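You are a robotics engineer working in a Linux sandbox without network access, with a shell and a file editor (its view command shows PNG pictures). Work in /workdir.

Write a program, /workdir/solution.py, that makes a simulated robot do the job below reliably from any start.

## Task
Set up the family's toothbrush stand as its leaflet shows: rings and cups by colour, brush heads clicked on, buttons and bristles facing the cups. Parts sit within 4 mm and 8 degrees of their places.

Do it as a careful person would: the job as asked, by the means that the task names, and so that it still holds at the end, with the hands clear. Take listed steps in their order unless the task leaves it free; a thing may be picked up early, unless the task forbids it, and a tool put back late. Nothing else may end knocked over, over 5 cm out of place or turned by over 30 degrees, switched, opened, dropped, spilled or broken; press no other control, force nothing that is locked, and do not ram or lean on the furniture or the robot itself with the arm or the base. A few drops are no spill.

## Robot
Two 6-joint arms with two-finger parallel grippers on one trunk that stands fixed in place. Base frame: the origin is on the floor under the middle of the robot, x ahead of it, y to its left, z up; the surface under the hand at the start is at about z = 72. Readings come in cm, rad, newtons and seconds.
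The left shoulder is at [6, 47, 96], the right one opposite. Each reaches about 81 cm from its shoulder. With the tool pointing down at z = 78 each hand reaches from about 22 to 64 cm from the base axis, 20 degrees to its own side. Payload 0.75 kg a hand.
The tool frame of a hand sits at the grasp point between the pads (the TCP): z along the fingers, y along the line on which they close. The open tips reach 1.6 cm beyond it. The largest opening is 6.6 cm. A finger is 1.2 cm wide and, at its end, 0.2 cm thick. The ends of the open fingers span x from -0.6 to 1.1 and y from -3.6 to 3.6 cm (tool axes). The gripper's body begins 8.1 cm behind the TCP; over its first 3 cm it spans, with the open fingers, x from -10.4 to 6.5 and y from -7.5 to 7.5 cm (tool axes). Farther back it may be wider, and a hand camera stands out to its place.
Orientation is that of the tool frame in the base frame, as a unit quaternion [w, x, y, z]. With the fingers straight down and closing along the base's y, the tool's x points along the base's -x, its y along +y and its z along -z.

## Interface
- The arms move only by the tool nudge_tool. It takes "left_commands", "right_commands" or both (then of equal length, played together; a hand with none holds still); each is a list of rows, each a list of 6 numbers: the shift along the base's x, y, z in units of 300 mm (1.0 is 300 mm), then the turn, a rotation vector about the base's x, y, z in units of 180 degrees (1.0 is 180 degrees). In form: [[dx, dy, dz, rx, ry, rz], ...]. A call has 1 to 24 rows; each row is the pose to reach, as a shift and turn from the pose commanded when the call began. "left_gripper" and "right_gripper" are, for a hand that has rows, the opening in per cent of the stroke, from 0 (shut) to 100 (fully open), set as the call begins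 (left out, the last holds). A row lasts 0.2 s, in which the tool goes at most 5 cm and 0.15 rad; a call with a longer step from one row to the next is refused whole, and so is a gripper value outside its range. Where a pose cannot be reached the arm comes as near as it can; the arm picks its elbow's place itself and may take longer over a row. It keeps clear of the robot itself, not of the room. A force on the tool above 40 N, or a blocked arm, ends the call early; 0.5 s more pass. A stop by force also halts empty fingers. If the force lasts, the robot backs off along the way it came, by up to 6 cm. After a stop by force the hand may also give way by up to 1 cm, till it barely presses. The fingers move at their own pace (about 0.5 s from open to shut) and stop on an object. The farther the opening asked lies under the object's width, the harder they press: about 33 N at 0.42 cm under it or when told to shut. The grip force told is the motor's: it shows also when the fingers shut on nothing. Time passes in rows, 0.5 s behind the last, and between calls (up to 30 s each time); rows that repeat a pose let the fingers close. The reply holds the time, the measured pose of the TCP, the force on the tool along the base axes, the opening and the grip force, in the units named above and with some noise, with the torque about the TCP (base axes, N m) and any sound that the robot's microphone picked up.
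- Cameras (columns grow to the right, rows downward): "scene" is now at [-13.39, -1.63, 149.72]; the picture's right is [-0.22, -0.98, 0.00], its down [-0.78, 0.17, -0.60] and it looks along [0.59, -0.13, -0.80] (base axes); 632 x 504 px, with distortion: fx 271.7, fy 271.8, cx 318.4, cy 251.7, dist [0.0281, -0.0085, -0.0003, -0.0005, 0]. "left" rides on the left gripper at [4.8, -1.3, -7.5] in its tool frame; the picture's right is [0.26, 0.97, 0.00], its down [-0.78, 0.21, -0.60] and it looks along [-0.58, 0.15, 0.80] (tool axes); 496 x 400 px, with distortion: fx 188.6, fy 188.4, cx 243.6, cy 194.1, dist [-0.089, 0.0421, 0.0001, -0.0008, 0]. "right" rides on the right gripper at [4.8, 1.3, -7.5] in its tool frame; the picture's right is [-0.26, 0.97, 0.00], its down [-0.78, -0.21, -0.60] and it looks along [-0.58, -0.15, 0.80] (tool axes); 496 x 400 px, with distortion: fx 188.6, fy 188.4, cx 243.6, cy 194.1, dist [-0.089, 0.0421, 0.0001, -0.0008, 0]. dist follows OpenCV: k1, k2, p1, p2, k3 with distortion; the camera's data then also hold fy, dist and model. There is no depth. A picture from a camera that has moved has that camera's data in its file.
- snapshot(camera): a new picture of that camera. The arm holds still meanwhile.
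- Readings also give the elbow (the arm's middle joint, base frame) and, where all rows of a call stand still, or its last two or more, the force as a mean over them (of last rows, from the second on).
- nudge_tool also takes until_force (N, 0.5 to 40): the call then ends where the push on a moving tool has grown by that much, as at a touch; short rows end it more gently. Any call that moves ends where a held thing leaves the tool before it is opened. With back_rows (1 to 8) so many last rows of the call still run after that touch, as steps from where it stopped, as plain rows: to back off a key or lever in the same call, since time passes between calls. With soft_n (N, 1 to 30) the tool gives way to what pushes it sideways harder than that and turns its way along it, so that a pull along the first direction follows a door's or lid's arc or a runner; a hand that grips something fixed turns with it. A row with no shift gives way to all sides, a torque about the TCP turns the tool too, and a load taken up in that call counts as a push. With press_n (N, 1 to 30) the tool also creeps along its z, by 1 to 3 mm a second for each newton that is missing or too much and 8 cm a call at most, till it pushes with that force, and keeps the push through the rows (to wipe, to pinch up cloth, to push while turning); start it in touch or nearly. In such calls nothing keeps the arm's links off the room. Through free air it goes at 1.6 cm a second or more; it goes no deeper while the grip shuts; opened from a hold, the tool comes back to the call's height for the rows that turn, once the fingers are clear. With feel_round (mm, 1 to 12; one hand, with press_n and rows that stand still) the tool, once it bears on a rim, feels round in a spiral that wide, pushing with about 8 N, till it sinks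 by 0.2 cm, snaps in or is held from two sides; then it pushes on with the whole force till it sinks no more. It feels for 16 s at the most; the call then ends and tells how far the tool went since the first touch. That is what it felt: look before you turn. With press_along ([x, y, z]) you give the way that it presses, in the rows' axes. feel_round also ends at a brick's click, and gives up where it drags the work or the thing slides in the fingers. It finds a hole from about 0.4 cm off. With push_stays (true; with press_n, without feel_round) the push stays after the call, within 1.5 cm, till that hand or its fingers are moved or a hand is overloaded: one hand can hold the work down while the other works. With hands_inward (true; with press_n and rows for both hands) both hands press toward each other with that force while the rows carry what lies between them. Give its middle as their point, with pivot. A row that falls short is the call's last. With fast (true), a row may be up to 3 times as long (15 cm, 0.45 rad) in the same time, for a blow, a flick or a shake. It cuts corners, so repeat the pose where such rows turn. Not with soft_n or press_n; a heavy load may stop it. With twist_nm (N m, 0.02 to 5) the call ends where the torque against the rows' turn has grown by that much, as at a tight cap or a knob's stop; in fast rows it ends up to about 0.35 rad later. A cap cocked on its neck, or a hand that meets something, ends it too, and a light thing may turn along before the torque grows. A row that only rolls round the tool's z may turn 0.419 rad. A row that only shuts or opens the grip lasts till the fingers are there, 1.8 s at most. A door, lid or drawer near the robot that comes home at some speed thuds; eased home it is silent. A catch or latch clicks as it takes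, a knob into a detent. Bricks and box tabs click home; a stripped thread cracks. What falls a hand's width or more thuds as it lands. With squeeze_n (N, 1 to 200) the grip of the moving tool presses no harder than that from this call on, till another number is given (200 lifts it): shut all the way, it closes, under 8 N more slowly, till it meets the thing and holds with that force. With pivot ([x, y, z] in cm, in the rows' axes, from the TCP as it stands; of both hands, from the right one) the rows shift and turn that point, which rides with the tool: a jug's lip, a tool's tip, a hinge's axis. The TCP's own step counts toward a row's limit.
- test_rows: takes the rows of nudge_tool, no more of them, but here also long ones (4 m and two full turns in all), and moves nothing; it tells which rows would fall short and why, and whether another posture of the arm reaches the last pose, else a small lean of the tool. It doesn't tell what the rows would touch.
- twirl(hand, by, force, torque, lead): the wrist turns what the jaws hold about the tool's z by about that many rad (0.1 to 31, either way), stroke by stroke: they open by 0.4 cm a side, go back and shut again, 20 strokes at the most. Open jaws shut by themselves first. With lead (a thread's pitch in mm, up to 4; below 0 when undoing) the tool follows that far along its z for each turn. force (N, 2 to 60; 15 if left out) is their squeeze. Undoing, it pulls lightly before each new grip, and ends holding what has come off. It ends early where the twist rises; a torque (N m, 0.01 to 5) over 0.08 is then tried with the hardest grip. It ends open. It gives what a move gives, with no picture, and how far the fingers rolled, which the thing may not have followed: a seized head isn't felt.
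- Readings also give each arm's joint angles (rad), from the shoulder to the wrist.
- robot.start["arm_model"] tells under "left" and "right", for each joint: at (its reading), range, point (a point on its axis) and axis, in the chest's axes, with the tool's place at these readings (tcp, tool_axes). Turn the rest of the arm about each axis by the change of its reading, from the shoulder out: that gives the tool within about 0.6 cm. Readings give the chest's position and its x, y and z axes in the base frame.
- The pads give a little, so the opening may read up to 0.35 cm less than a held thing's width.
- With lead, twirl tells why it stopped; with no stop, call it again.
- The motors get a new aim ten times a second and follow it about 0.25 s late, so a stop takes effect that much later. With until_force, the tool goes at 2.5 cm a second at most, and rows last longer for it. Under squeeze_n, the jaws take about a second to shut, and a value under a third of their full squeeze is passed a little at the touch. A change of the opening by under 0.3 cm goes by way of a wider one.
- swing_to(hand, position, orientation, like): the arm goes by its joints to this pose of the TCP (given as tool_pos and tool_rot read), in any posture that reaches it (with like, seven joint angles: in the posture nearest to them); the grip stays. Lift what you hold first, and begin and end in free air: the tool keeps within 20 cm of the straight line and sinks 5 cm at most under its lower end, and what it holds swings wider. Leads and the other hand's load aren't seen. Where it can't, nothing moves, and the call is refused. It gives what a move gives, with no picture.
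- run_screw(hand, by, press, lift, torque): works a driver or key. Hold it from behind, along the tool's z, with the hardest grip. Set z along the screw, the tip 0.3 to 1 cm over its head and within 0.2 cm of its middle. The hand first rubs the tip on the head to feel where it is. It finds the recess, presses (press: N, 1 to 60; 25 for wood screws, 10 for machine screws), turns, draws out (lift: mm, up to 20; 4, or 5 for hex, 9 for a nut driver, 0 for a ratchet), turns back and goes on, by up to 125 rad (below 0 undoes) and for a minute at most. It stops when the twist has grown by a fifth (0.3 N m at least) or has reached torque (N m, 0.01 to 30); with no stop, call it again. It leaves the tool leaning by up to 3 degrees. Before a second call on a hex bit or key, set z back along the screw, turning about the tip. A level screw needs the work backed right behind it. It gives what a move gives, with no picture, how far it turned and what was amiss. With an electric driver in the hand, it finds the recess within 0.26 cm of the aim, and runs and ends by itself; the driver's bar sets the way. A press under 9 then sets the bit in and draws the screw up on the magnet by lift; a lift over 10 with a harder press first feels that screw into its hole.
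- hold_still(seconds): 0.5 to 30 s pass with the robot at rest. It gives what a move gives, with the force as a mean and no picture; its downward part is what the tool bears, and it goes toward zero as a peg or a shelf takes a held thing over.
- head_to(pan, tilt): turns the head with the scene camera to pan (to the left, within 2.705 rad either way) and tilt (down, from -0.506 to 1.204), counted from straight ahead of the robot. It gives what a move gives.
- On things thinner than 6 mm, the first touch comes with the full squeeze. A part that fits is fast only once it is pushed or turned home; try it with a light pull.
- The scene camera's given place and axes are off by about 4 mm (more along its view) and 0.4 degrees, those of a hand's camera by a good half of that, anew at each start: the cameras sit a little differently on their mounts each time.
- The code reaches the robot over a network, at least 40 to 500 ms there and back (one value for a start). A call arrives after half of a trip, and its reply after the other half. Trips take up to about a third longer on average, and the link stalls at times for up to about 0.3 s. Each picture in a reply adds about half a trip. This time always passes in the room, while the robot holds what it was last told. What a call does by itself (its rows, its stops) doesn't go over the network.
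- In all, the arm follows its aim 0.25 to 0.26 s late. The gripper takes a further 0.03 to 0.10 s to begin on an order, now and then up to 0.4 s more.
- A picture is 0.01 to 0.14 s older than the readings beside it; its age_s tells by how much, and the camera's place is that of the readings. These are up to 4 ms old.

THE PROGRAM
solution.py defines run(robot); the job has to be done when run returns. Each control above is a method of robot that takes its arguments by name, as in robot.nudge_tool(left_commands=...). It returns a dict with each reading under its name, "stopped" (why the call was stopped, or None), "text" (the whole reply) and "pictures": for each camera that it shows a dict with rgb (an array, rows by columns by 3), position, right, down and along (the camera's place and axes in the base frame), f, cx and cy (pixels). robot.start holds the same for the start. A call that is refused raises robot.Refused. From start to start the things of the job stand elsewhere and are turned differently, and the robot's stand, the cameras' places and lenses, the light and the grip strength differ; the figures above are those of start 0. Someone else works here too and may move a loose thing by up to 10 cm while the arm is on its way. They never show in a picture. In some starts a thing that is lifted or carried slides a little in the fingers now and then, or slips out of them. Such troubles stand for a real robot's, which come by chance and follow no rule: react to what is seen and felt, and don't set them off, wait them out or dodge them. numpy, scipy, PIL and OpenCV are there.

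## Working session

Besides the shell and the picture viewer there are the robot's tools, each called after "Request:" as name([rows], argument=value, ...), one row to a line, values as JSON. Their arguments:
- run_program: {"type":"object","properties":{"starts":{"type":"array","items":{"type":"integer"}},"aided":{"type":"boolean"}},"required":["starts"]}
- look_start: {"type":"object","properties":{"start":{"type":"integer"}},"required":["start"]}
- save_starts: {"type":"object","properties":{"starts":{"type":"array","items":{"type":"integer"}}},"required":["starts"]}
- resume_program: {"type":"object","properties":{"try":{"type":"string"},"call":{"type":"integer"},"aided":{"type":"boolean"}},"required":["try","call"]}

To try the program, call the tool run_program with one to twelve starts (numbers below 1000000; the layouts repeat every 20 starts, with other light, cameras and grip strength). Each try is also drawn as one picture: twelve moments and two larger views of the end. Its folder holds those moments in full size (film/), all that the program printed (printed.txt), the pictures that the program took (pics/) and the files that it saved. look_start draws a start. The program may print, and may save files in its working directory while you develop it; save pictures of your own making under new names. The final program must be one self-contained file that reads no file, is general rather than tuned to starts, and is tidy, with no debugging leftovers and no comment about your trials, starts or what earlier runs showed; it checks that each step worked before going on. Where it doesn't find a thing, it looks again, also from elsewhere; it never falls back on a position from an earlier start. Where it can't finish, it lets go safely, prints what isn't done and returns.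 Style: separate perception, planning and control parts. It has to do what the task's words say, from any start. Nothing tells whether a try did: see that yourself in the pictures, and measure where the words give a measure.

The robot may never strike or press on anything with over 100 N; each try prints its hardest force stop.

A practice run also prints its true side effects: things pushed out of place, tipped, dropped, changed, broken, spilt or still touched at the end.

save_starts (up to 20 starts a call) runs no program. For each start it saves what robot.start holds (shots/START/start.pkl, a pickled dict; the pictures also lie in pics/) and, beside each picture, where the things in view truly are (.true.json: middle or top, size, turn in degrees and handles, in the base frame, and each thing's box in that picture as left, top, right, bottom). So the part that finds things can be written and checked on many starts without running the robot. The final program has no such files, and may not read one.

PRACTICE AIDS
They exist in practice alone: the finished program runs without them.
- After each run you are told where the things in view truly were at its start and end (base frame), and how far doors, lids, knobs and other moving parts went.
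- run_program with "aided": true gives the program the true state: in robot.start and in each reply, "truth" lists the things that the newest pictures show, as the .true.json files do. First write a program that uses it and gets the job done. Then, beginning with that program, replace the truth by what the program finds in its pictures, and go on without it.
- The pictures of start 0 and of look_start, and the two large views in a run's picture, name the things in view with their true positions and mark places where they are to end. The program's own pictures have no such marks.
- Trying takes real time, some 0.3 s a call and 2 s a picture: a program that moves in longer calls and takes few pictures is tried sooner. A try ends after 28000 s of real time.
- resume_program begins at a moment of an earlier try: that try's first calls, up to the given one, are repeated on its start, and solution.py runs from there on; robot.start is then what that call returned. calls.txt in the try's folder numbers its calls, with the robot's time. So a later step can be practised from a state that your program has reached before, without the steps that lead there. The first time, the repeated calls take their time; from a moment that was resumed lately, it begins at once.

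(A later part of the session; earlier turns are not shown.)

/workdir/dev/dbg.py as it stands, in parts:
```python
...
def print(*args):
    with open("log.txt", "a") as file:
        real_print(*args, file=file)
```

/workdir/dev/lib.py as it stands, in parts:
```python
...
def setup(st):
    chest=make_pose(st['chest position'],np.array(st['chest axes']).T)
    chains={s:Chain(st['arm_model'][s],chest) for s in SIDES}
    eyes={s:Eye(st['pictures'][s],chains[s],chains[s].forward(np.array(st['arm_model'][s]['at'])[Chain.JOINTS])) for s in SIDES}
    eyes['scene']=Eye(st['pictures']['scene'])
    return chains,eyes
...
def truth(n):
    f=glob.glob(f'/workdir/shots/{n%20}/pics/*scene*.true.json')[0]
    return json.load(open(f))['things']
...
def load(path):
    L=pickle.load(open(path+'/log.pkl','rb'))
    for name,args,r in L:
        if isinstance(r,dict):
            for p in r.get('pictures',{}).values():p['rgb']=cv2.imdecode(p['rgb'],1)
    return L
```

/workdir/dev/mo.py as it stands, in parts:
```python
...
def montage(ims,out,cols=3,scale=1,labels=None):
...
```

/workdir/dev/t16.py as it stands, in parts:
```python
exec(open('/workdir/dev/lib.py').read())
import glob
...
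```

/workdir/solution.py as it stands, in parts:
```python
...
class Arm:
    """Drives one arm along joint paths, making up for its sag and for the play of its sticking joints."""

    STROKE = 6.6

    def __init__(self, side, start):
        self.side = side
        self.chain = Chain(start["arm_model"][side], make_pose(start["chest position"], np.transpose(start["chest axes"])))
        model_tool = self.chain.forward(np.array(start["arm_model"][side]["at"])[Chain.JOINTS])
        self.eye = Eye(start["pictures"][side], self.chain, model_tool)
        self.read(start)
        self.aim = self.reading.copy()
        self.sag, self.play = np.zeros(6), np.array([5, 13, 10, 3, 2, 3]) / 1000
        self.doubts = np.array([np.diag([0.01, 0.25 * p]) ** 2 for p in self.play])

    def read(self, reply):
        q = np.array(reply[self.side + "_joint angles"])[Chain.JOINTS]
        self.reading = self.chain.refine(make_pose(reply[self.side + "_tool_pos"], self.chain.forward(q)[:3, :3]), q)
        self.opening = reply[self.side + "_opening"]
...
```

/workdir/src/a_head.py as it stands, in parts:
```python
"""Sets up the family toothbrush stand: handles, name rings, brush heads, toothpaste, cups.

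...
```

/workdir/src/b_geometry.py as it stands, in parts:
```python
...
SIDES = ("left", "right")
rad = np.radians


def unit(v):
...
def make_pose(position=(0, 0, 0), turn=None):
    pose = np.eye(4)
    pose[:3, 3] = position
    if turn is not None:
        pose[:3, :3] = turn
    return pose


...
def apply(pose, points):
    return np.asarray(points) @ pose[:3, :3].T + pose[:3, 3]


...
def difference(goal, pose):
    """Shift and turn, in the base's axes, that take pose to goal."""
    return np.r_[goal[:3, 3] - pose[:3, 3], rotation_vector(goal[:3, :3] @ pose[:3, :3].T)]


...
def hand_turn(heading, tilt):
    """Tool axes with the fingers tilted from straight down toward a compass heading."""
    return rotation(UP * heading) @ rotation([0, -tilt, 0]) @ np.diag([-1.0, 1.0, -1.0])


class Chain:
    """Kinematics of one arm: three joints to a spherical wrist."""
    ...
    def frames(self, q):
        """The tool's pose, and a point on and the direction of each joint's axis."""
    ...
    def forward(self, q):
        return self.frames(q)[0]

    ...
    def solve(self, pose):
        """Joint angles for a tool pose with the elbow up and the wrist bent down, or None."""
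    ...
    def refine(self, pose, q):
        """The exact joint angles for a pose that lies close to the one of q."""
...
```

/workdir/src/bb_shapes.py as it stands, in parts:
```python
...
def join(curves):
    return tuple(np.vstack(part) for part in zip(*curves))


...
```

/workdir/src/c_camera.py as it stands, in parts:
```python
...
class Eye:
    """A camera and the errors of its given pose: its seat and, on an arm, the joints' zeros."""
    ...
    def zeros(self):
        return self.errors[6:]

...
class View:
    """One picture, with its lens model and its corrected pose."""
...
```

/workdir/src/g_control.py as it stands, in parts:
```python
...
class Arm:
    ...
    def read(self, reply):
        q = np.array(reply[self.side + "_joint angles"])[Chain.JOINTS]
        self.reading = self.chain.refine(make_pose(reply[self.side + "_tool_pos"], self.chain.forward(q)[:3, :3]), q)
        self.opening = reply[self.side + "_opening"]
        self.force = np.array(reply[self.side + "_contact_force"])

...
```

```bash
cd /workdir && cat dev/lib.py dev/rec.py dev/dbg.py build.py dev/exp1.py dev/mo.py
```

```text
import glob,pickle,sys,time
sys.path.insert(0,'/workdir/dev')
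for _f in sorted(glob.glob('/workdir/src/*.py')): exec(compile(open(_f).read(),_f,'exec'))
from mo import montage
np.set_printoptions(precision=3,suppress=True,linewidth=170)
def setup(st):
    chest=make_pose(st['chest position'],np.array(st['chest axes']).T)
    chains={s:Chain(st['arm_model'][s],chest) for s in SIDES}
    eyes={s:Eye(st['pictures'][s],chains[s],chains[s].forward(np.array(st['arm_model'][s]['at'])[Chain.JOINTS])) for s in SIDES}
    eyes['scene']=Eye(st['pictures']['scene'])
    return chains,eyes
def old_views(path,eyes=None):
    L=pickle.load(open(path+'/log.pkl','rb'));V=[]
    for k,s,p,R,r in L:
        if k=='start':
            st=r;last=r;off=p
            if eyes is None: chains,eyes=setup(st)
        if k=='go':last=r
        if k=='snap':
            v=View(r['pictures'][s],eyes[s],None if s=='scene' else np.array(last[s+'_joint angles'])[Chain.JOINTS],last.get(s+'_opening'));v.side=s;V.append(v)
    for s in SIDES:
        W=[v for v in V if v.side==s]
        m=np.percentile([v.rgb.max(2) for v in W],70,axis=0)<85
        for v in W:v.blocked=m
    return st,off,eyes,V
def ortho(v,c,w,h,ppc=60,normal=None):
    """picture resampled on the vertical plane through c facing the camera; returns BGR with cm ticks"""
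    c=np.array(c,float);d=v.position-c;d[2]=0;d=unit(d) if normal is None else np.array(normal,float);s=np.cross(UP,d)
    xs=(np.arange(int(w*ppc))-w*ppc/2)/ppc;zs=-(np.arange(int(h*ppc))-h*ppc/2)/ppc
    P=c+xs[None,:,None]*s+zs[:,None,None]*UP
    uv=v.project(P).astype(np.float32);im=cv2.remap(v.rgb[...,::-1].copy(),uv[...,0],uv[...,1],cv2.INTER_CUBIC)
    for z in np.arange(np.ceil((c[2]-h/2)*2),(c[2]+h/2)*2)/2:
        y=int(round((c[2]+h/2-z)*ppc));cv2.line(im,(0,y),(12,y),(0,0,255))
        if z==int(z):cv2.putText(im,'%d'%z,(14,y+4),0,.4,(0,0,255))
    for x in np.arange(-int(w),int(w)+1)/2:
        u=int(round((x+w/2)*ppc));cv2.line(im,(u,im.shape[0]-(16 if x==0 else 8)),(u,im.shape[0]),(0,0,255))
    return im
def plan(v,c,w,h,ppc=30):
    c=np.array(c,float);ys=-(np.arange(int(w*ppc))-w*ppc/2)/ppc;xs=-(np.arange(int(h*ppc))-h*ppc/2)/ppc
    P=c+ys[None,:,None]*np.array([0,1,0])+xs[:,None,None]*np.array([1,0,0])
    uv=v.project(P).astype(np.float32);im=cv2.remap(v.rgb[...,::-1].copy(),uv[...,0],uv[...,1],cv2.INTER_CUBIC)
    k=1 if w<20 else 2 if w<50 else 5
    for x in np.arange(np.ceil((c[0]-h/2)/k),(c[0]+h/2)/k)*k:
        y=int(round((c[0]+h/2-x)*ppc));cv2.line(im,(0,y),(12,y),(0,0,255));cv2.putText(im,'%d'%x,(14,y+4),0,.4,(0,0,255))
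    for x in np.arange(np.ceil((c[1]-w/2)/k),(c[1]+w/2)/k)*k:
        u=int(round((c[1]+w/2-x)*ppc));cv2.line(im,(u,0),(u,10),(0,0,255));cv2.putText(im,'%d'%x,(u-6,22),0,.4,(0,0,255))
    return im
import json
def truth(n):
    f=glob.glob(f'/workdir/shots/{n%20}/pics/*scene*.true.json')[0]
    return json.load(open(f))['things']
def shape_of(name):
    return HANDLE if 'handle' in name else RING if 'ring' in name else CUP if 'cup' in name else TUBE if 'tube' in name else HEAD
def true_pose(t):
    s=shape_of(t['name']);return upright(np.array(t['centre'])-s.middle,rad(t['yaw']-90))
def overlay(v,items,centre=None,half=None,size=300,margin=1.25):
    """items: (shape,pose); crop around the first"""
    pts=[]
    for s,p in items:
        P,_=s.edges(apply(inverse(p),v.position));pts.append(v.project(apply(p,P)))
    if centre is None:
        q=np.clip(pts[0],0,[v.rgb.shape[1],v.rgb.shape[0]]);centre=(q.min(0)+q.max(0))/2;half=max(10,(q.max(0)-q.min(0)).max()/2*margin)
    k=size/2/half
    M=np.array([[k,0,size/2-k*centre[0]],[0,k,size/2-k*centre[1]]])
    im=cv2.warpAffine(v.rgb[...,::-1].copy(),M,(size,size),flags=cv2.INTER_CUBIC)
    for j,P in enumerate(pts):
        for u in P@M[:,:2].T+M[:,2]:
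            if np.abs(u).max()<5000: cv2.circle(im,tuple(np.rint(u*16).astype(int)),12,[(0,0,255),(0,255,0),(255,0,255)][j%3],-1,cv2.LINE_AA,4)
    return im
def plot(series,out,W=1500,H=170):
    ims=[]
    for name,ys in series:
        im=np.full((H,W,3),255,np.uint8);lo=min(y.min() for y in ys);hi=max(y.max() for y in ys)
        for y,c in zip(ys,[(0,0,255),(255,0,0),(0,160,0),(0,0,0)]):
            P=np.c_[np.linspace(5,W-5,len(y)),H-5-(y-lo)/(hi-lo)*(H-10)].astype(np.int32);cv2.polylines(im,[P],False,c,1,cv2.LINE_AA)
            for p in P:cv2.circle(im,tuple(p),2,c,-1)
        cv2.putText(im,'%s %.1f..%.1f'%(name,lo,hi),(5,15),0,.5,(0,0,0));im[-1]=0;ims.append(im)
    cv2.imwrite(out,np.vstack(ims))
def load(path):
    L=pickle.load(open(path+'/log.pkl','rb'))
    for name,args,r in L:
        if isinstance(r,dict):
            for p in r.get('pictures',{}).values():p['rgb']=cv2.imdecode(p['rgb'],1)
    return L


class Recorder:
    def __init__(self, robot):
        self.robot, self.start, self.Refused, self.log = robot, robot.start, robot.Refused, [("start", {}, self.strip(robot.start))]

    def strip(self, reply):
        return {k: ({c: {**p, "rgb": cv2.imencode(".png", p["rgb"], [cv2.IMWRITE_PNG_COMPRESSION, 1])[1]} for c, p in v.items()} if k == "pictures" else v) for k, v in reply.items()}

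    def __getattr__(self, name):
        def call(**args):
            try:
                reply = getattr(self.robot, name)(**args)
            except self.Refused as error:
                self.log.append((name, args, str(error)))
                raise
            self.log.append((name, args, self.strip(reply)))
            return reply
        return call


real_run = run


def run(robot):
    import pickle, traceback
    recorder = Recorder(robot)
    DEBUG["recorder"] = recorder
    try:
        real_run(recorder)
    except Exception:
        print(traceback.format_exc())
    pickle.dump(recorder.log, open("log.pkl", "wb"))


DEBUG = {}
real_print = print


def print(*args):
    with open("log.txt", "a") as file:
        real_print(*args, file=file)
import glob,sys,re
mode=sys.argv[1] if len(sys.argv)>1 else 'dev'
src=''.join(open(f).read() for f in sorted(glob.glob('/workdir/src/*.py')))
if mode=='final':
    src=''.join(l for l in src.splitlines(True) if '#DBG' not in l)
else:
    src+=open('/workdir/dev/dbg.py').read()
    if mode!='dev': src+=open(mode).read()
    src+=open('/workdir/dev/rec.py').read()
open('/workdir/solution.py','w').write(src);compile(src,'solution.py','exec');print(len(src.splitlines()),'lines')

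DEBUG={}
def run(robot):
    arms={s:Arm(s,robot.start) for s in SIDES}
    def readall(r):
        for a in arms.values():a.read(r)
    for s,a in arms.items():
        p=np.array(robot.start[s+'_tool_pos']);quat=robot.start[s+'_tool_rot']
        r=robot.swing_to(hand=s,position=list(map(float,p)),orientation=list(map(float,quat)),like=list(map(float,robot.start[s+'_joint angles'])))
        a.aim=a.chain.refine(make_pose(p,Rotation.from_quat(np.roll(quat,-1)).as_matrix()),a.reading);readall(r)
        print(s,r['t'],r['stopped'],((a.aim-a.reading)*1000).round(1))
    def go(goals,rests=2,tag='',lin=False):
        paths={};n=1
        for s,T in goals.items():
            d=difference(T,arms[s].tool);n=max(n,int(np.ceil(max(np.linalg.norm(d[:3])/(1 if lin else 3.3),np.linalg.norm(d[3:])/.1))))
        for s,T in goals.items():
            a=arms[s];q=a.chain.solve(T);paths[s]=[a.joints+(q-a.joints)*(i+1)/n for i in range(n)]
        AA={s:arms[s].aims(paths[s],rests) for s in goals};N=n+rests+1
        for idx in np.array_split(np.arange(N),-(-N//24)):
            args={}
            for s in goals:
                a=arms[s];aims=[AA[s][i] for i in idx];c=a.chain.forward(a.aim)
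                args[s+'_commands']=[[float(x) for x in difference(a.chain.forward(q),c)/np.repeat([30,np.pi],3)] for q in aims];a.aim=aims[-1]
            r=robot.nudge_tool(**args);readall(r)
        if r['stopped'] or 'reach' in r['text']:print(r['text'])
        for s in goals:
            a=arms[s];e=paths[s][-1]-a.joints;a.learn(paths[s][-1])
            f=lambda v:' '.join('%5.1f'%x for x in v)
            print(tag,s[0],'mm',f(difference(goals[s],a.tool)[:3]*10),'| e',f(e*1e3*np.where(a.way==0,1,a.way)),'| sag',f(a.sag*1e3),'| play',f(a.play*1e3))
    def both(x,y,z,h,t): return {'left':make_pose([x,y,z],hand_turn(rad(h),rad(t))),'right':make_pose([x,-y,z],hand_turn(-rad(h),rad(t)))}
    robot.snapshot(camera='left');robot.snapshot(camera='right')
    for k,p in enumerate([(50,15,94,10,20),(54,24,95,-35,30),(43,14,93,-50,40),(30,13,92,-15,35),(31,22,95,45,10),(40,34,97,50,25),(42,38,97,-70,10),(30,34,98,-5,0)]):
        go(both(*p),tag='survey')
        robot.snapshot(camera='left');robot.snapshot(camera='right')
    robot.snapshot(camera='scene')
    rng=np.random.default_rng(0)
    for base in ((57,13,93,-25,45),(34,14,93,0,45)):
        G=both(*base);go(G,tag='base');go(G,tag='again')
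        for rests in (1,2,3):
            for size in (4,1,.2,.1):
                d=unit(rng.normal(size=3))*size*[1,.5,1]
                H={s:shifted(G[s],d*[1,1 if s=='left' else -1,1]) for s in G}
                go(H,rests,'r%d %.1f'%(rests,size),True);go(H,rests,'   again')
            b={s:a.tool for s,a in arms.items()};readall(robot.hold_still(seconds=5));print('creep',[(difference(a.tool,b[s])[:3]*10).round(1) for s,a in arms.items()])
import cv2,numpy as np,sys
def montage(ims,out,cols=3,scale=1,labels=None):
    T=[]
    for i,im in enumerate(ims):
        im=np.ascontiguousarray(im)
        if scale!=1: im=cv2.resize(im,None,fx=scale,fy=scale,interpolation=cv2.INTER_CUBIC)
        if labels: cv2.putText(im,str(labels[i]),(4,16),0,.55,(0,0,255),2)
        T.append(im)
    h=max(t.shape[0] for t in T);w=max(t.shape[1] for t in T)
    T=[np.pad(t,((0,h-t.shape[0]),(0,w-t.shape[1]),(0,0))) for t in T]
    while len(T)%cols:T.append(T[0]*0)
    cv2.imwrite(out,np.vstack([np.hstack(T[i:i+cols]) for i in range(0,len(T),cols)]))
```

View /workdir/start0/pics/000_scene.png

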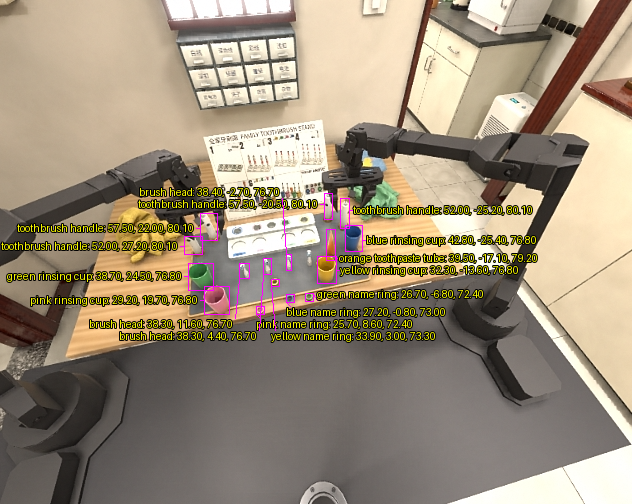

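```bash
cd /workdir && export OMP_NUM_THREADS=1 OPENBLAS_NUM_THREADS=1 && cat > dev/t20.py <<'E'
exec(open('/workdir/dev/lib.py').read())
for n in range(20):
    T=truth(n)
    print(n,' | '.join('%s %.0f,%.0f,%.1f'%(t['name'].replace('toothbrush','').replace('name ','').replace('yellow','Y').replace('green','G').replace('blue','B').replace('pink','P').replace('toothpaste','').replace(' ',''),*t['centre']) for t in T if any(k in t['name'] for k in ('ring','cup','tube'))))
print([ (t['name'],t['centre']) for t in truth(0)])
E
python3 dev/t20.py
```

```text
0 Bring 27,-1,73.0 | Brinsingcup 43,-25,76.8 | Pring 26,9,72.4 | Prinsingcup 29,20,76.8 | Gring 27,-7,72.4 | Grinsingcup 39,24,76.8 | Yring 34,3,73.3 | Yrinsingcup 32,-14,76.8 | orangetube 40,-17,79.2
1 Bring 34,-5,73.3 | Brinsingcup 42,-24,76.8 | Pring 30,8,73.3 | Prinsingcup 30,23,76.8 | Gring 29,-10,73.3 | Grinsingcup 45,25,76.8 | Yring 34,3,73.3 | Yrinsingcup 31,-20,76.8 | orangetube 48,-34,78.3
2 Bring 30,-2,73.3 | Brinsingcup 41,-26,76.8 | Pring 32,10,73.3 | Prinsingcup 32,17,76.8 | Gring 30,-8,73.3 | Grinsingcup 41,27,76.8 | Yring 34,4,73.3 | Yrinsingcup 31,-15,76.8 | orangetube 39,-41,78.3
3 Bring 28,4,73.3 | Brinsingcup 44,-19,76.8 | Pring 27,19,72.4 | Prinsingcup 30,27,76.8 | Gring 27,-1,72.9 | Grinsingcup 42,30,76.8 | Yring 29,10,73.3 | Yrinsingcup 29,-11,76.8 | orangetube 46,-34,78.3
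4 Bring 29,-3,73.3 | Brinsingcup 42,-27,76.8 | Pring 27,15,72.9 | Prinsingcup 31,26,76.8 | Gring 28,-11,73.1 | Grinsingcup 43,29,76.8 | Yring 29,6,73.3 | Yrinsingcup 33,-16,76.8 | orangetube 41,-17,79.2
5 Bring 32,-13,72.4 | Brinsingcup 54,-47,75.9 | Pring 34,3,73.3 | Prinsingcup 35,13,76.8 | Gring 39,-16,73.3 | Grinsingcup 46,16,76.8 | Yring 31,-4,72.4 | Yrinsingcup 35,-24,76.8 | orangetube 49,-31,79.2
6 Bring 26,5,72.4 | Brinsingcup 47,-25,75.9 | Pring 27,16,72.4 | Prinsingcup 32,31,76.8 | Gring 33,2,73.3 | Grinsingcup 45,34,76.8 | Yring 34,14,73.3 | Yrinsingcup 31,-5,76.8 | orangetube 43,-6,79.2
7 Bring 31,5,72.4 | Brinsingcup 50,-20,76.8 | Pring 39,13,73.3 | Prinsingcup 38,24,76.8 | Gring 31,-8,72.4 | Grinsingcup 46,25,76.8 | Yring 36,9,73.3 | Yrinsingcup 33,-18,76.8 | orangetube 42,-21,79.2
8 Bring 32,-1,73.0 | Brinsingcup 53,-31,75.9 | Pring 32,14,72.9 | Prinsingcup 35,22,76.8 | Gring 36,-3,73.3 | Grinsingcup 44,27,76.8 | Yring 39,8,73.3 | Yrinsingcup 38,-12,76.8 | orangetube 45,-10,79.2
9 Bring 36,-7,73.3 | Brinsingcup 50,-29,76.8 | Pring 32,4,72.9 | Prinsingcup 35,14,76.8 | Gring 36,-13,73.3 | Grinsingcup 41,24,76.8 | Yring 32,-3,73.0 | Yrinsingcup 36,-19,76.8 | orangetube 34,-31,79.2
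10 Bring 32,-2,73.3 | Brinsingcup 42,-24,76.8 | Pring 32,7,73.3 | Prinsingcup 31,18,76.8 | Gring 29,-8,73.3 | Grinsingcup 44,25,76.8 | Yring 34,2,73.3 | Yrinsingcup 36,-16,76.8 | orangetube 33,-39,78.3
11 Bring 34,7,73.3 | Brinsingcup 45,-25,74.6 | Pring 28,21,73.3 | Prinsingcup 29,29,76.8 | Gring 34,1,73.3 | Grinsingcup 40,34,76.8 | Yring 27,9,72.4 | Yrinsingcup 32,-9,76.8 | orangetube 38,-29,78.3
12 Bring 28,0,73.3 | Brinsingcup 41,-27,76.8 | Pring 30,14,73.3 | Prinsingcup 32,23,76.8 | Gring 26,-8,72.4 | Grinsingcup 42,26,76.8 | Yring 33,2,73.3 | Yrinsingcup 32,-20,76.8 | orangetube 36,-37,78.3
13 Bring 32,3,73.3 | Brinsingcup 44,-25,74.6 | Pring 29,20,73.3 | Prinsingcup 31,29,76.8 | Gring 27,-2,72.4 | Grinsingcup 44,38,76.8 | Yring 32,14,73.3 | Yrinsingcup 33,-6,76.8 | orangetube 36,-14,79.2
14 Bring 26,6,72.4 | Brinsingcup 42,-16,76.8 | Pring 26,17,72.4 | Prinsingcup 32,24,76.8 | Gring 35,-2,73.3 | Grinsingcup 42,28,76.8 | Yring 33,11,73.3 | Yrinsingcup 33,-9,76.8 | orangetube 72,-20,73.0
15 Bring 33,1,73.3 | Brinsingcup 46,-21,76.8 | Pring 32,12,72.4 | Prinsingcup 39,27,76.8 | Gring 36,-3,73.3 | Grinsingcup 46,30,76.8 | Yring 32,6,73.0 | Yrinsingcup 35,-9,76.8 | orangetube 47,-33,78.3
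16 Bring 29,-4,73.3 | Brinsingcup 44,-21,76.8 | Pring 34,8,73.3 | Prinsingcup 31,22,76.8 | Gring 32,-8,73.3 | Grinsingcup 42,26,76.8 | Yring 28,6,73.3 | Yrinsingcup 29,-15,76.8 | orangetube 35,-40,78.3
17 Bring 34,-8,73.3 | Brinsingcup 43,-32,76.8 | Pring 26,16,72.4 | Prinsingcup 32,14,76.8 | Gring 33,-14,73.3 | Grinsingcup 46,24,76.8 | Yring 30,-2,73.3 | Yrinsingcup 34,-22,76.8 | orangetube 31,-38,78.3
18 Bring 33,-4,73.3 | Brinsingcup 45,-26,76.8 | Pring 26,8,72.4 | Prinsingcup 34,21,76.8 | Gring 28,-10,73.1 | Grinsingcup 44,29,76.8 | Yring 26,3,72.4 | Yrinsingcup 33,-16,76.8 | orangetube 30,-34,78.3
19 Bring 32,3,73.3 | Brinsingcup 49,-28,75.9 | Pring 32,13,73.3 | Prinsingcup 33,28,76.8 | Gring 34,-4,73.3 | Grinsingcup 42,30,76.8 | Yring 28,7,73.1 | Yrinsingcup 33,-12,76.8 | orangetube 34,-29,78.3
[('toothbrush handle', [57.5, 22.0, 80.1]), ('blue name ring', [27.2, -0.8, 73.0]), ('blue rinsing cup', [42.8, -25.4, 76.8]), ('toothbrush handle', [57.5, -20.5, 80.1]), ('pink name ring', [25.7, 8.6, 72.4]), ('pink rinsing cup', [29.2, 19.7, 76.8]), ('toothbrush handle', [52.0, 27.2, 80.1]), ('green name ring', [26.7, -6.8, 72.4]), ('green rinsing cup', [38.7, 24.5, 76.8]), ('toothbrush handle', [52.0, -25.2, 80.1]), ('yellow name ring', [33.9, 3.0, 73.3]), ('yellow rinsing cup', [32.3, -13.6, 76.8]), ('orange toothpaste tube', [39.5, -17.1, 79.2]), ('brush head', [38.3, 11.6, 76.7]), ('brush head', [38.3, 4.4, 76.7]), ('brush head', [38.4, -2.7, 76.7])]
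```

```bash
cd /workdir && export OMP_NUM_THREADS=1 OPENBLAS_NUM_THREADS=1 && cat >> dev/lib.py <<'E'
def new_views(path,upto=None):
    L=load(path);st=L[0][2];chains,eyes=setup(st);V=[];last=st
    for name,args,r in L[1:upto]:
        if not isinstance(r,dict):continue
        if name=='snapshot':
            s=args['camera']
            v=View(r['pictures'][s],eyes[s],None if s=='scene' else np.array(last[s+'_joint angles'])[Chain.JOINTS],last.get(s+'_opening'));v.side=s;V.append(v)
        else:last=r
    return st,eyes,V
E
cat > dev/t21.py <<'E'
exec(open('/workdir/dev/lib.py').read())
st,eyes,V=new_views('runs/008_start11')
montage([v.rgb[::-1,::-1,::-1] for v in V if v.side=='right'],'pics/a.png',3,1,list(range(9)))
E
python3 dev/t21.py
```

```text
(no output)
```

View /workdir/pics/a.png

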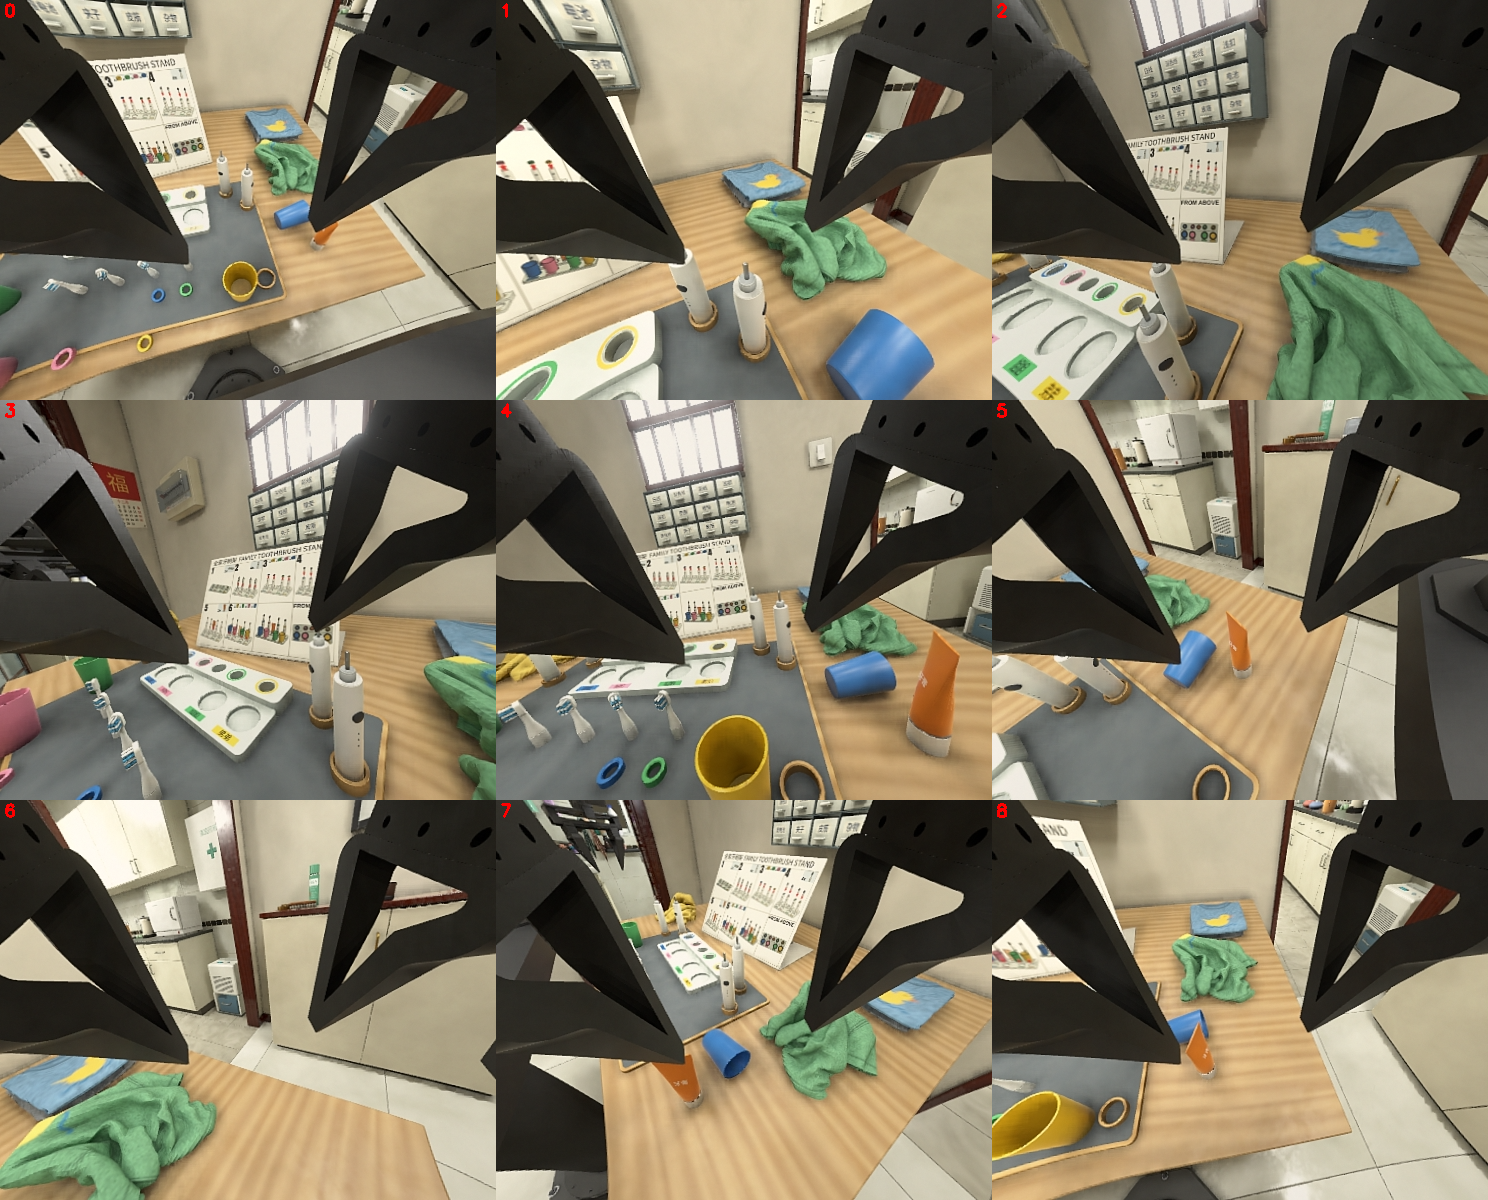

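```bash
cd /workdir && export OMP_NUM_THREADS=1 OPENBLAS_NUM_THREADS=1 && cat > src/g_control.py <<'E'


# ======================================================================================
# Control
# ======================================================================================

class Arm:
    """One arm's state, and the aims that make up for its sag and for the play of its sticking joints."""

    PLAY = np.array([4.3, 11.5, 8.3, 2.3, 1.9, 3.7]) / 1000
    SAG = np.array([0, 0.17, 0.17, 0.8, 0.43, 0.8]) / 1000

    def __init__(self, side, start):
        self.side, self.hand = side, 1 if side == "left" else -1
        self.chain = Chain(start["arm_model"][side], make_pose(start["chest position"], np.transpose(start["chest axes"])))
        self.read(start)
        self.eye = Eye(start["pictures"][side], self.chain, self.chain.forward(self.reading))
        self.home, self.aim, self.bias = self.reading.copy(), self.reading.copy(), np.zeros(6)
        self.part, self.in_hand = None, None

    def read(self, reply):
        self.angles = reply[self.side + "_joint angles"]
        q = np.array(self.angles)[Chain.JOINTS]
        self.reading = self.chain.refine(make_pose(reply[self.side + "_tool_pos"], self.chain.forward(q)[:3, :3]), q)
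        self.opening = reply[self.side + "_opening"]

    @property
    def joints(self):
        return self.reading + self.eye.zeros

    @property
    def tool(self):
        return self.chain.forward(self.joints)

    def rest_aim(self, q):
        """The aim under which the joints rest at q, in the middle of their play."""
        tool, points, axes = self.chain.frames(q)
        weights = ((points[2], 2), (points[4], 4), (apply(tool, (-2, 0, -11)), 6))
        moment = sum(np.cross(axes, place - points)[:, 2] * (np.arange(6) < joints) for place, joints in weights)
        return q - self.eye.zeros + self.SAG * moment + self.bias

    def aims(self, path):
        """The aims that lead along a path of joint angles, and the way that each joint last turns."""
        way, aims, reached = np.zeros(6), [], self.joints
        for q in path:
            moving = np.abs(q - reached) > 3e-4
            way, reached = np.where(moving, np.sign(q - reached), way), np.where(moving, q, reached)
            aims.append(self.rest_aim(q) + way * self.PLAY)
        return aims, way


class Rig:
    """The robot's controls: joint paths, the grippers and the cameras."""

    def __init__(self, robot):
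        self.robot = robot
        self.arms = [Arm(side, robot.start) for side in SIDES]
        self.head = Eye(robot.start["pictures"]["scene"])
        for arm in self.arms:
            self.anchor(arm)

    def other(self, arm):
        return self.arms[arm is self.arms[0]]

    def read(self, reply):
        for arm in self.arms:
            arm.read(reply)
        return reply

    def anchor(self, arm):
        """Gives the arm a known aim where it stands; rows count from the last aim."""
        arm.aim = arm.rest_aim(arm.joints)
        pose = arm.chain.forward(arm.aim)
        quaternion = np.roll(Rotation.from_matrix(pose[:3, :3]).as_quat(), 1)
        try:
            self.read(self.robot.swing_to(hand=arm.side, position=pose[:3, 3].tolist(),
                                          orientation=quaternion.tolist(), like=list(arm.angles)))
        except self.robot.Refused:
            arm.aim = arm.rest_aim(arm.joints)

    def send(self, aims, **options):
        """Plays lists of aims, one for each arm named; returns the last reply."""
        for arm, todo in aims.items():
            aims[arm] = []
            for a, b in zip([arm.aim] + todo, todo):
                step = difference(arm.chain.forward(b), arm.chain.forward(a))
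                count = int(max(np.linalg.norm(step[:3]) / 4.6, np.linalg.norm(step[3:]) / 0.14)) + 1
                aims[arm] += list(np.linspace(a, b, count + 1)[1:])
        length = max(map(len, aims.values()))
        for chunk in np.array_split(np.arange(length), -(-length // 24)):
            for arm, todo in aims.items():
                begin, rows = arm.chain.forward(arm.aim), [todo[min(i, len(todo) - 1)] for i in chunk]
                options[arm.side + "_commands"] = [
                    (difference(arm.chain.forward(q), begin) / np.repeat([30, np.pi], 3)).tolist() for q in rows]
                arm.aim = rows[-1]
            reply = self.read(self.robot.nudge_tool(**options))
            if reply["stopped"] or "out of reach" in reply["text"]:
                print("STOP", reply["text"])  #DBG
                for arm in aims:
                    self.anchor(arm)
                raise Trouble(f"the arm was stopped: {reply['stopped'] or 'out of reach'}")
        return reply

    def travel(self, routes, pace=2.4, free=True):
        """Moves arms through their joint waypoints, easing in and out, at about pace cm a row."""
        paths, lengths = {}, {}
        for arm, route in routes.items():
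            corners = [arm.joints] + list(route)
            paths[arm] = np.vstack([corners[:1]] + [np.linspace(a, b, 5)[1:] for a, b in zip(corners, corners[1:])])
            tools = [arm.chain.forward(q) for q in paths[arm]]
            steps = np.array([difference(b, a) for a, b in zip(tools, tools[1:])])
            costs = np.c_[np.linalg.norm(steps[:, :3], axis=1), 28 * np.linalg.norm(steps[:, 3:], axis=1),
                          20 * np.abs(np.diff(paths[arm], axis=0))].max(axis=1)
            lengths[arm] = np.r_[0, np.cumsum(costs + 1e-9)]
        rows = max(length[-1] for length in lengths.values()) / pace + 2
        legs = int(rows / 19) + 1
        ease = (1 - np.cos(np.linspace(0, np.pi, int(rows / legs) + 1)[1:])) / 2
        for leg in range(legs):
            aims, ways = {}, {}
            for arm, length in lengths.items():
                marks = (leg + ease) / legs * length[-1]
                aims[arm], ways[arm] = arm.aims(np.array([np.interp(marks, length, q) for q in paths[arm].T]).T)
                if leg == legs - 1:
                    aims[arm] += [aims[arm][-1]] * 2 + [arm.rest_aim(paths[arm][-1])]
            self.send(aims)
        for arm, path in paths.items():
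            if free:
                arm.bias = np.clip(arm.bias + 0.5 * (path[-1] - arm.joints) * np.abs(ways[arm]), -0.03, 0.03)

    def grip(self, arm, opening, squeeze=200):
        share = float(np.clip(100 * opening / STROKE, 0, 100))
        self.send({arm: [arm.aim] * (7 if opening == 0 else 3)}, squeeze_n=squeeze, **{arm.side + "_gripper": share})

    def look(self, arm=None):
        """A picture from an arm's camera, or else from the head's."""
        side = arm.side if arm else "scene"
        picture = self.robot.snapshot(camera=side)["pictures"][side]
        if not arm:
            return View(picture, self.head)
        view = View(picture, arm.eye, arm.reading, arm.opening)
        arm.reading = view.joints
        return view
E
python3 - <<'E'
import re
p='/workdir/src/b_geometry.py';s=open(p).read()
s=s.replace('''rad = np.radians

''','''STROKE = 6.6
rad = np.radians


class Trouble(Exception):
    """A step did not go as planned; what is known has to be checked again."""

''',1)
open(p,'w').write(s)
E
cat > dev/exp3.py <<'E'

def run(robot):
    rig=Rig(robot)
    f=lambda v:' '.join('%5.1f'%x for x in v)
    for a in rig.arms: rig.look(a)
    for x,y,z,h,t in [(50,15,94,10,20),(54,24,95,-35,30),(43,14,93,-50,40),(30,13,92,-15,35),(31,20,95,45,0),(40,36,97,40,5),(42,38,97,-70,10),(30,34,98,-5,0)]:
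        G={a:make_pose([x,y*a.hand,z],hand_turn(rad(h)*a.hand,rad(t))) for a in rig.arms}
        rig.travel({a:[a.chain.solve(G[a])] for a in rig.arms})
        for a in rig.arms:
            print(a.side[0],f(difference(G[a],a.tool)[:3]*10),'|',f(a.bias*1e3))
            rig.look(a)
    rig.look()
    a=rig.arms[0]
    for o in (4,2,1,0,3,6.6):
        rig.grip(a,o);print(o,a.opening)
E
python3 build.py dev/exp3.py
```

```text
803 lines
```

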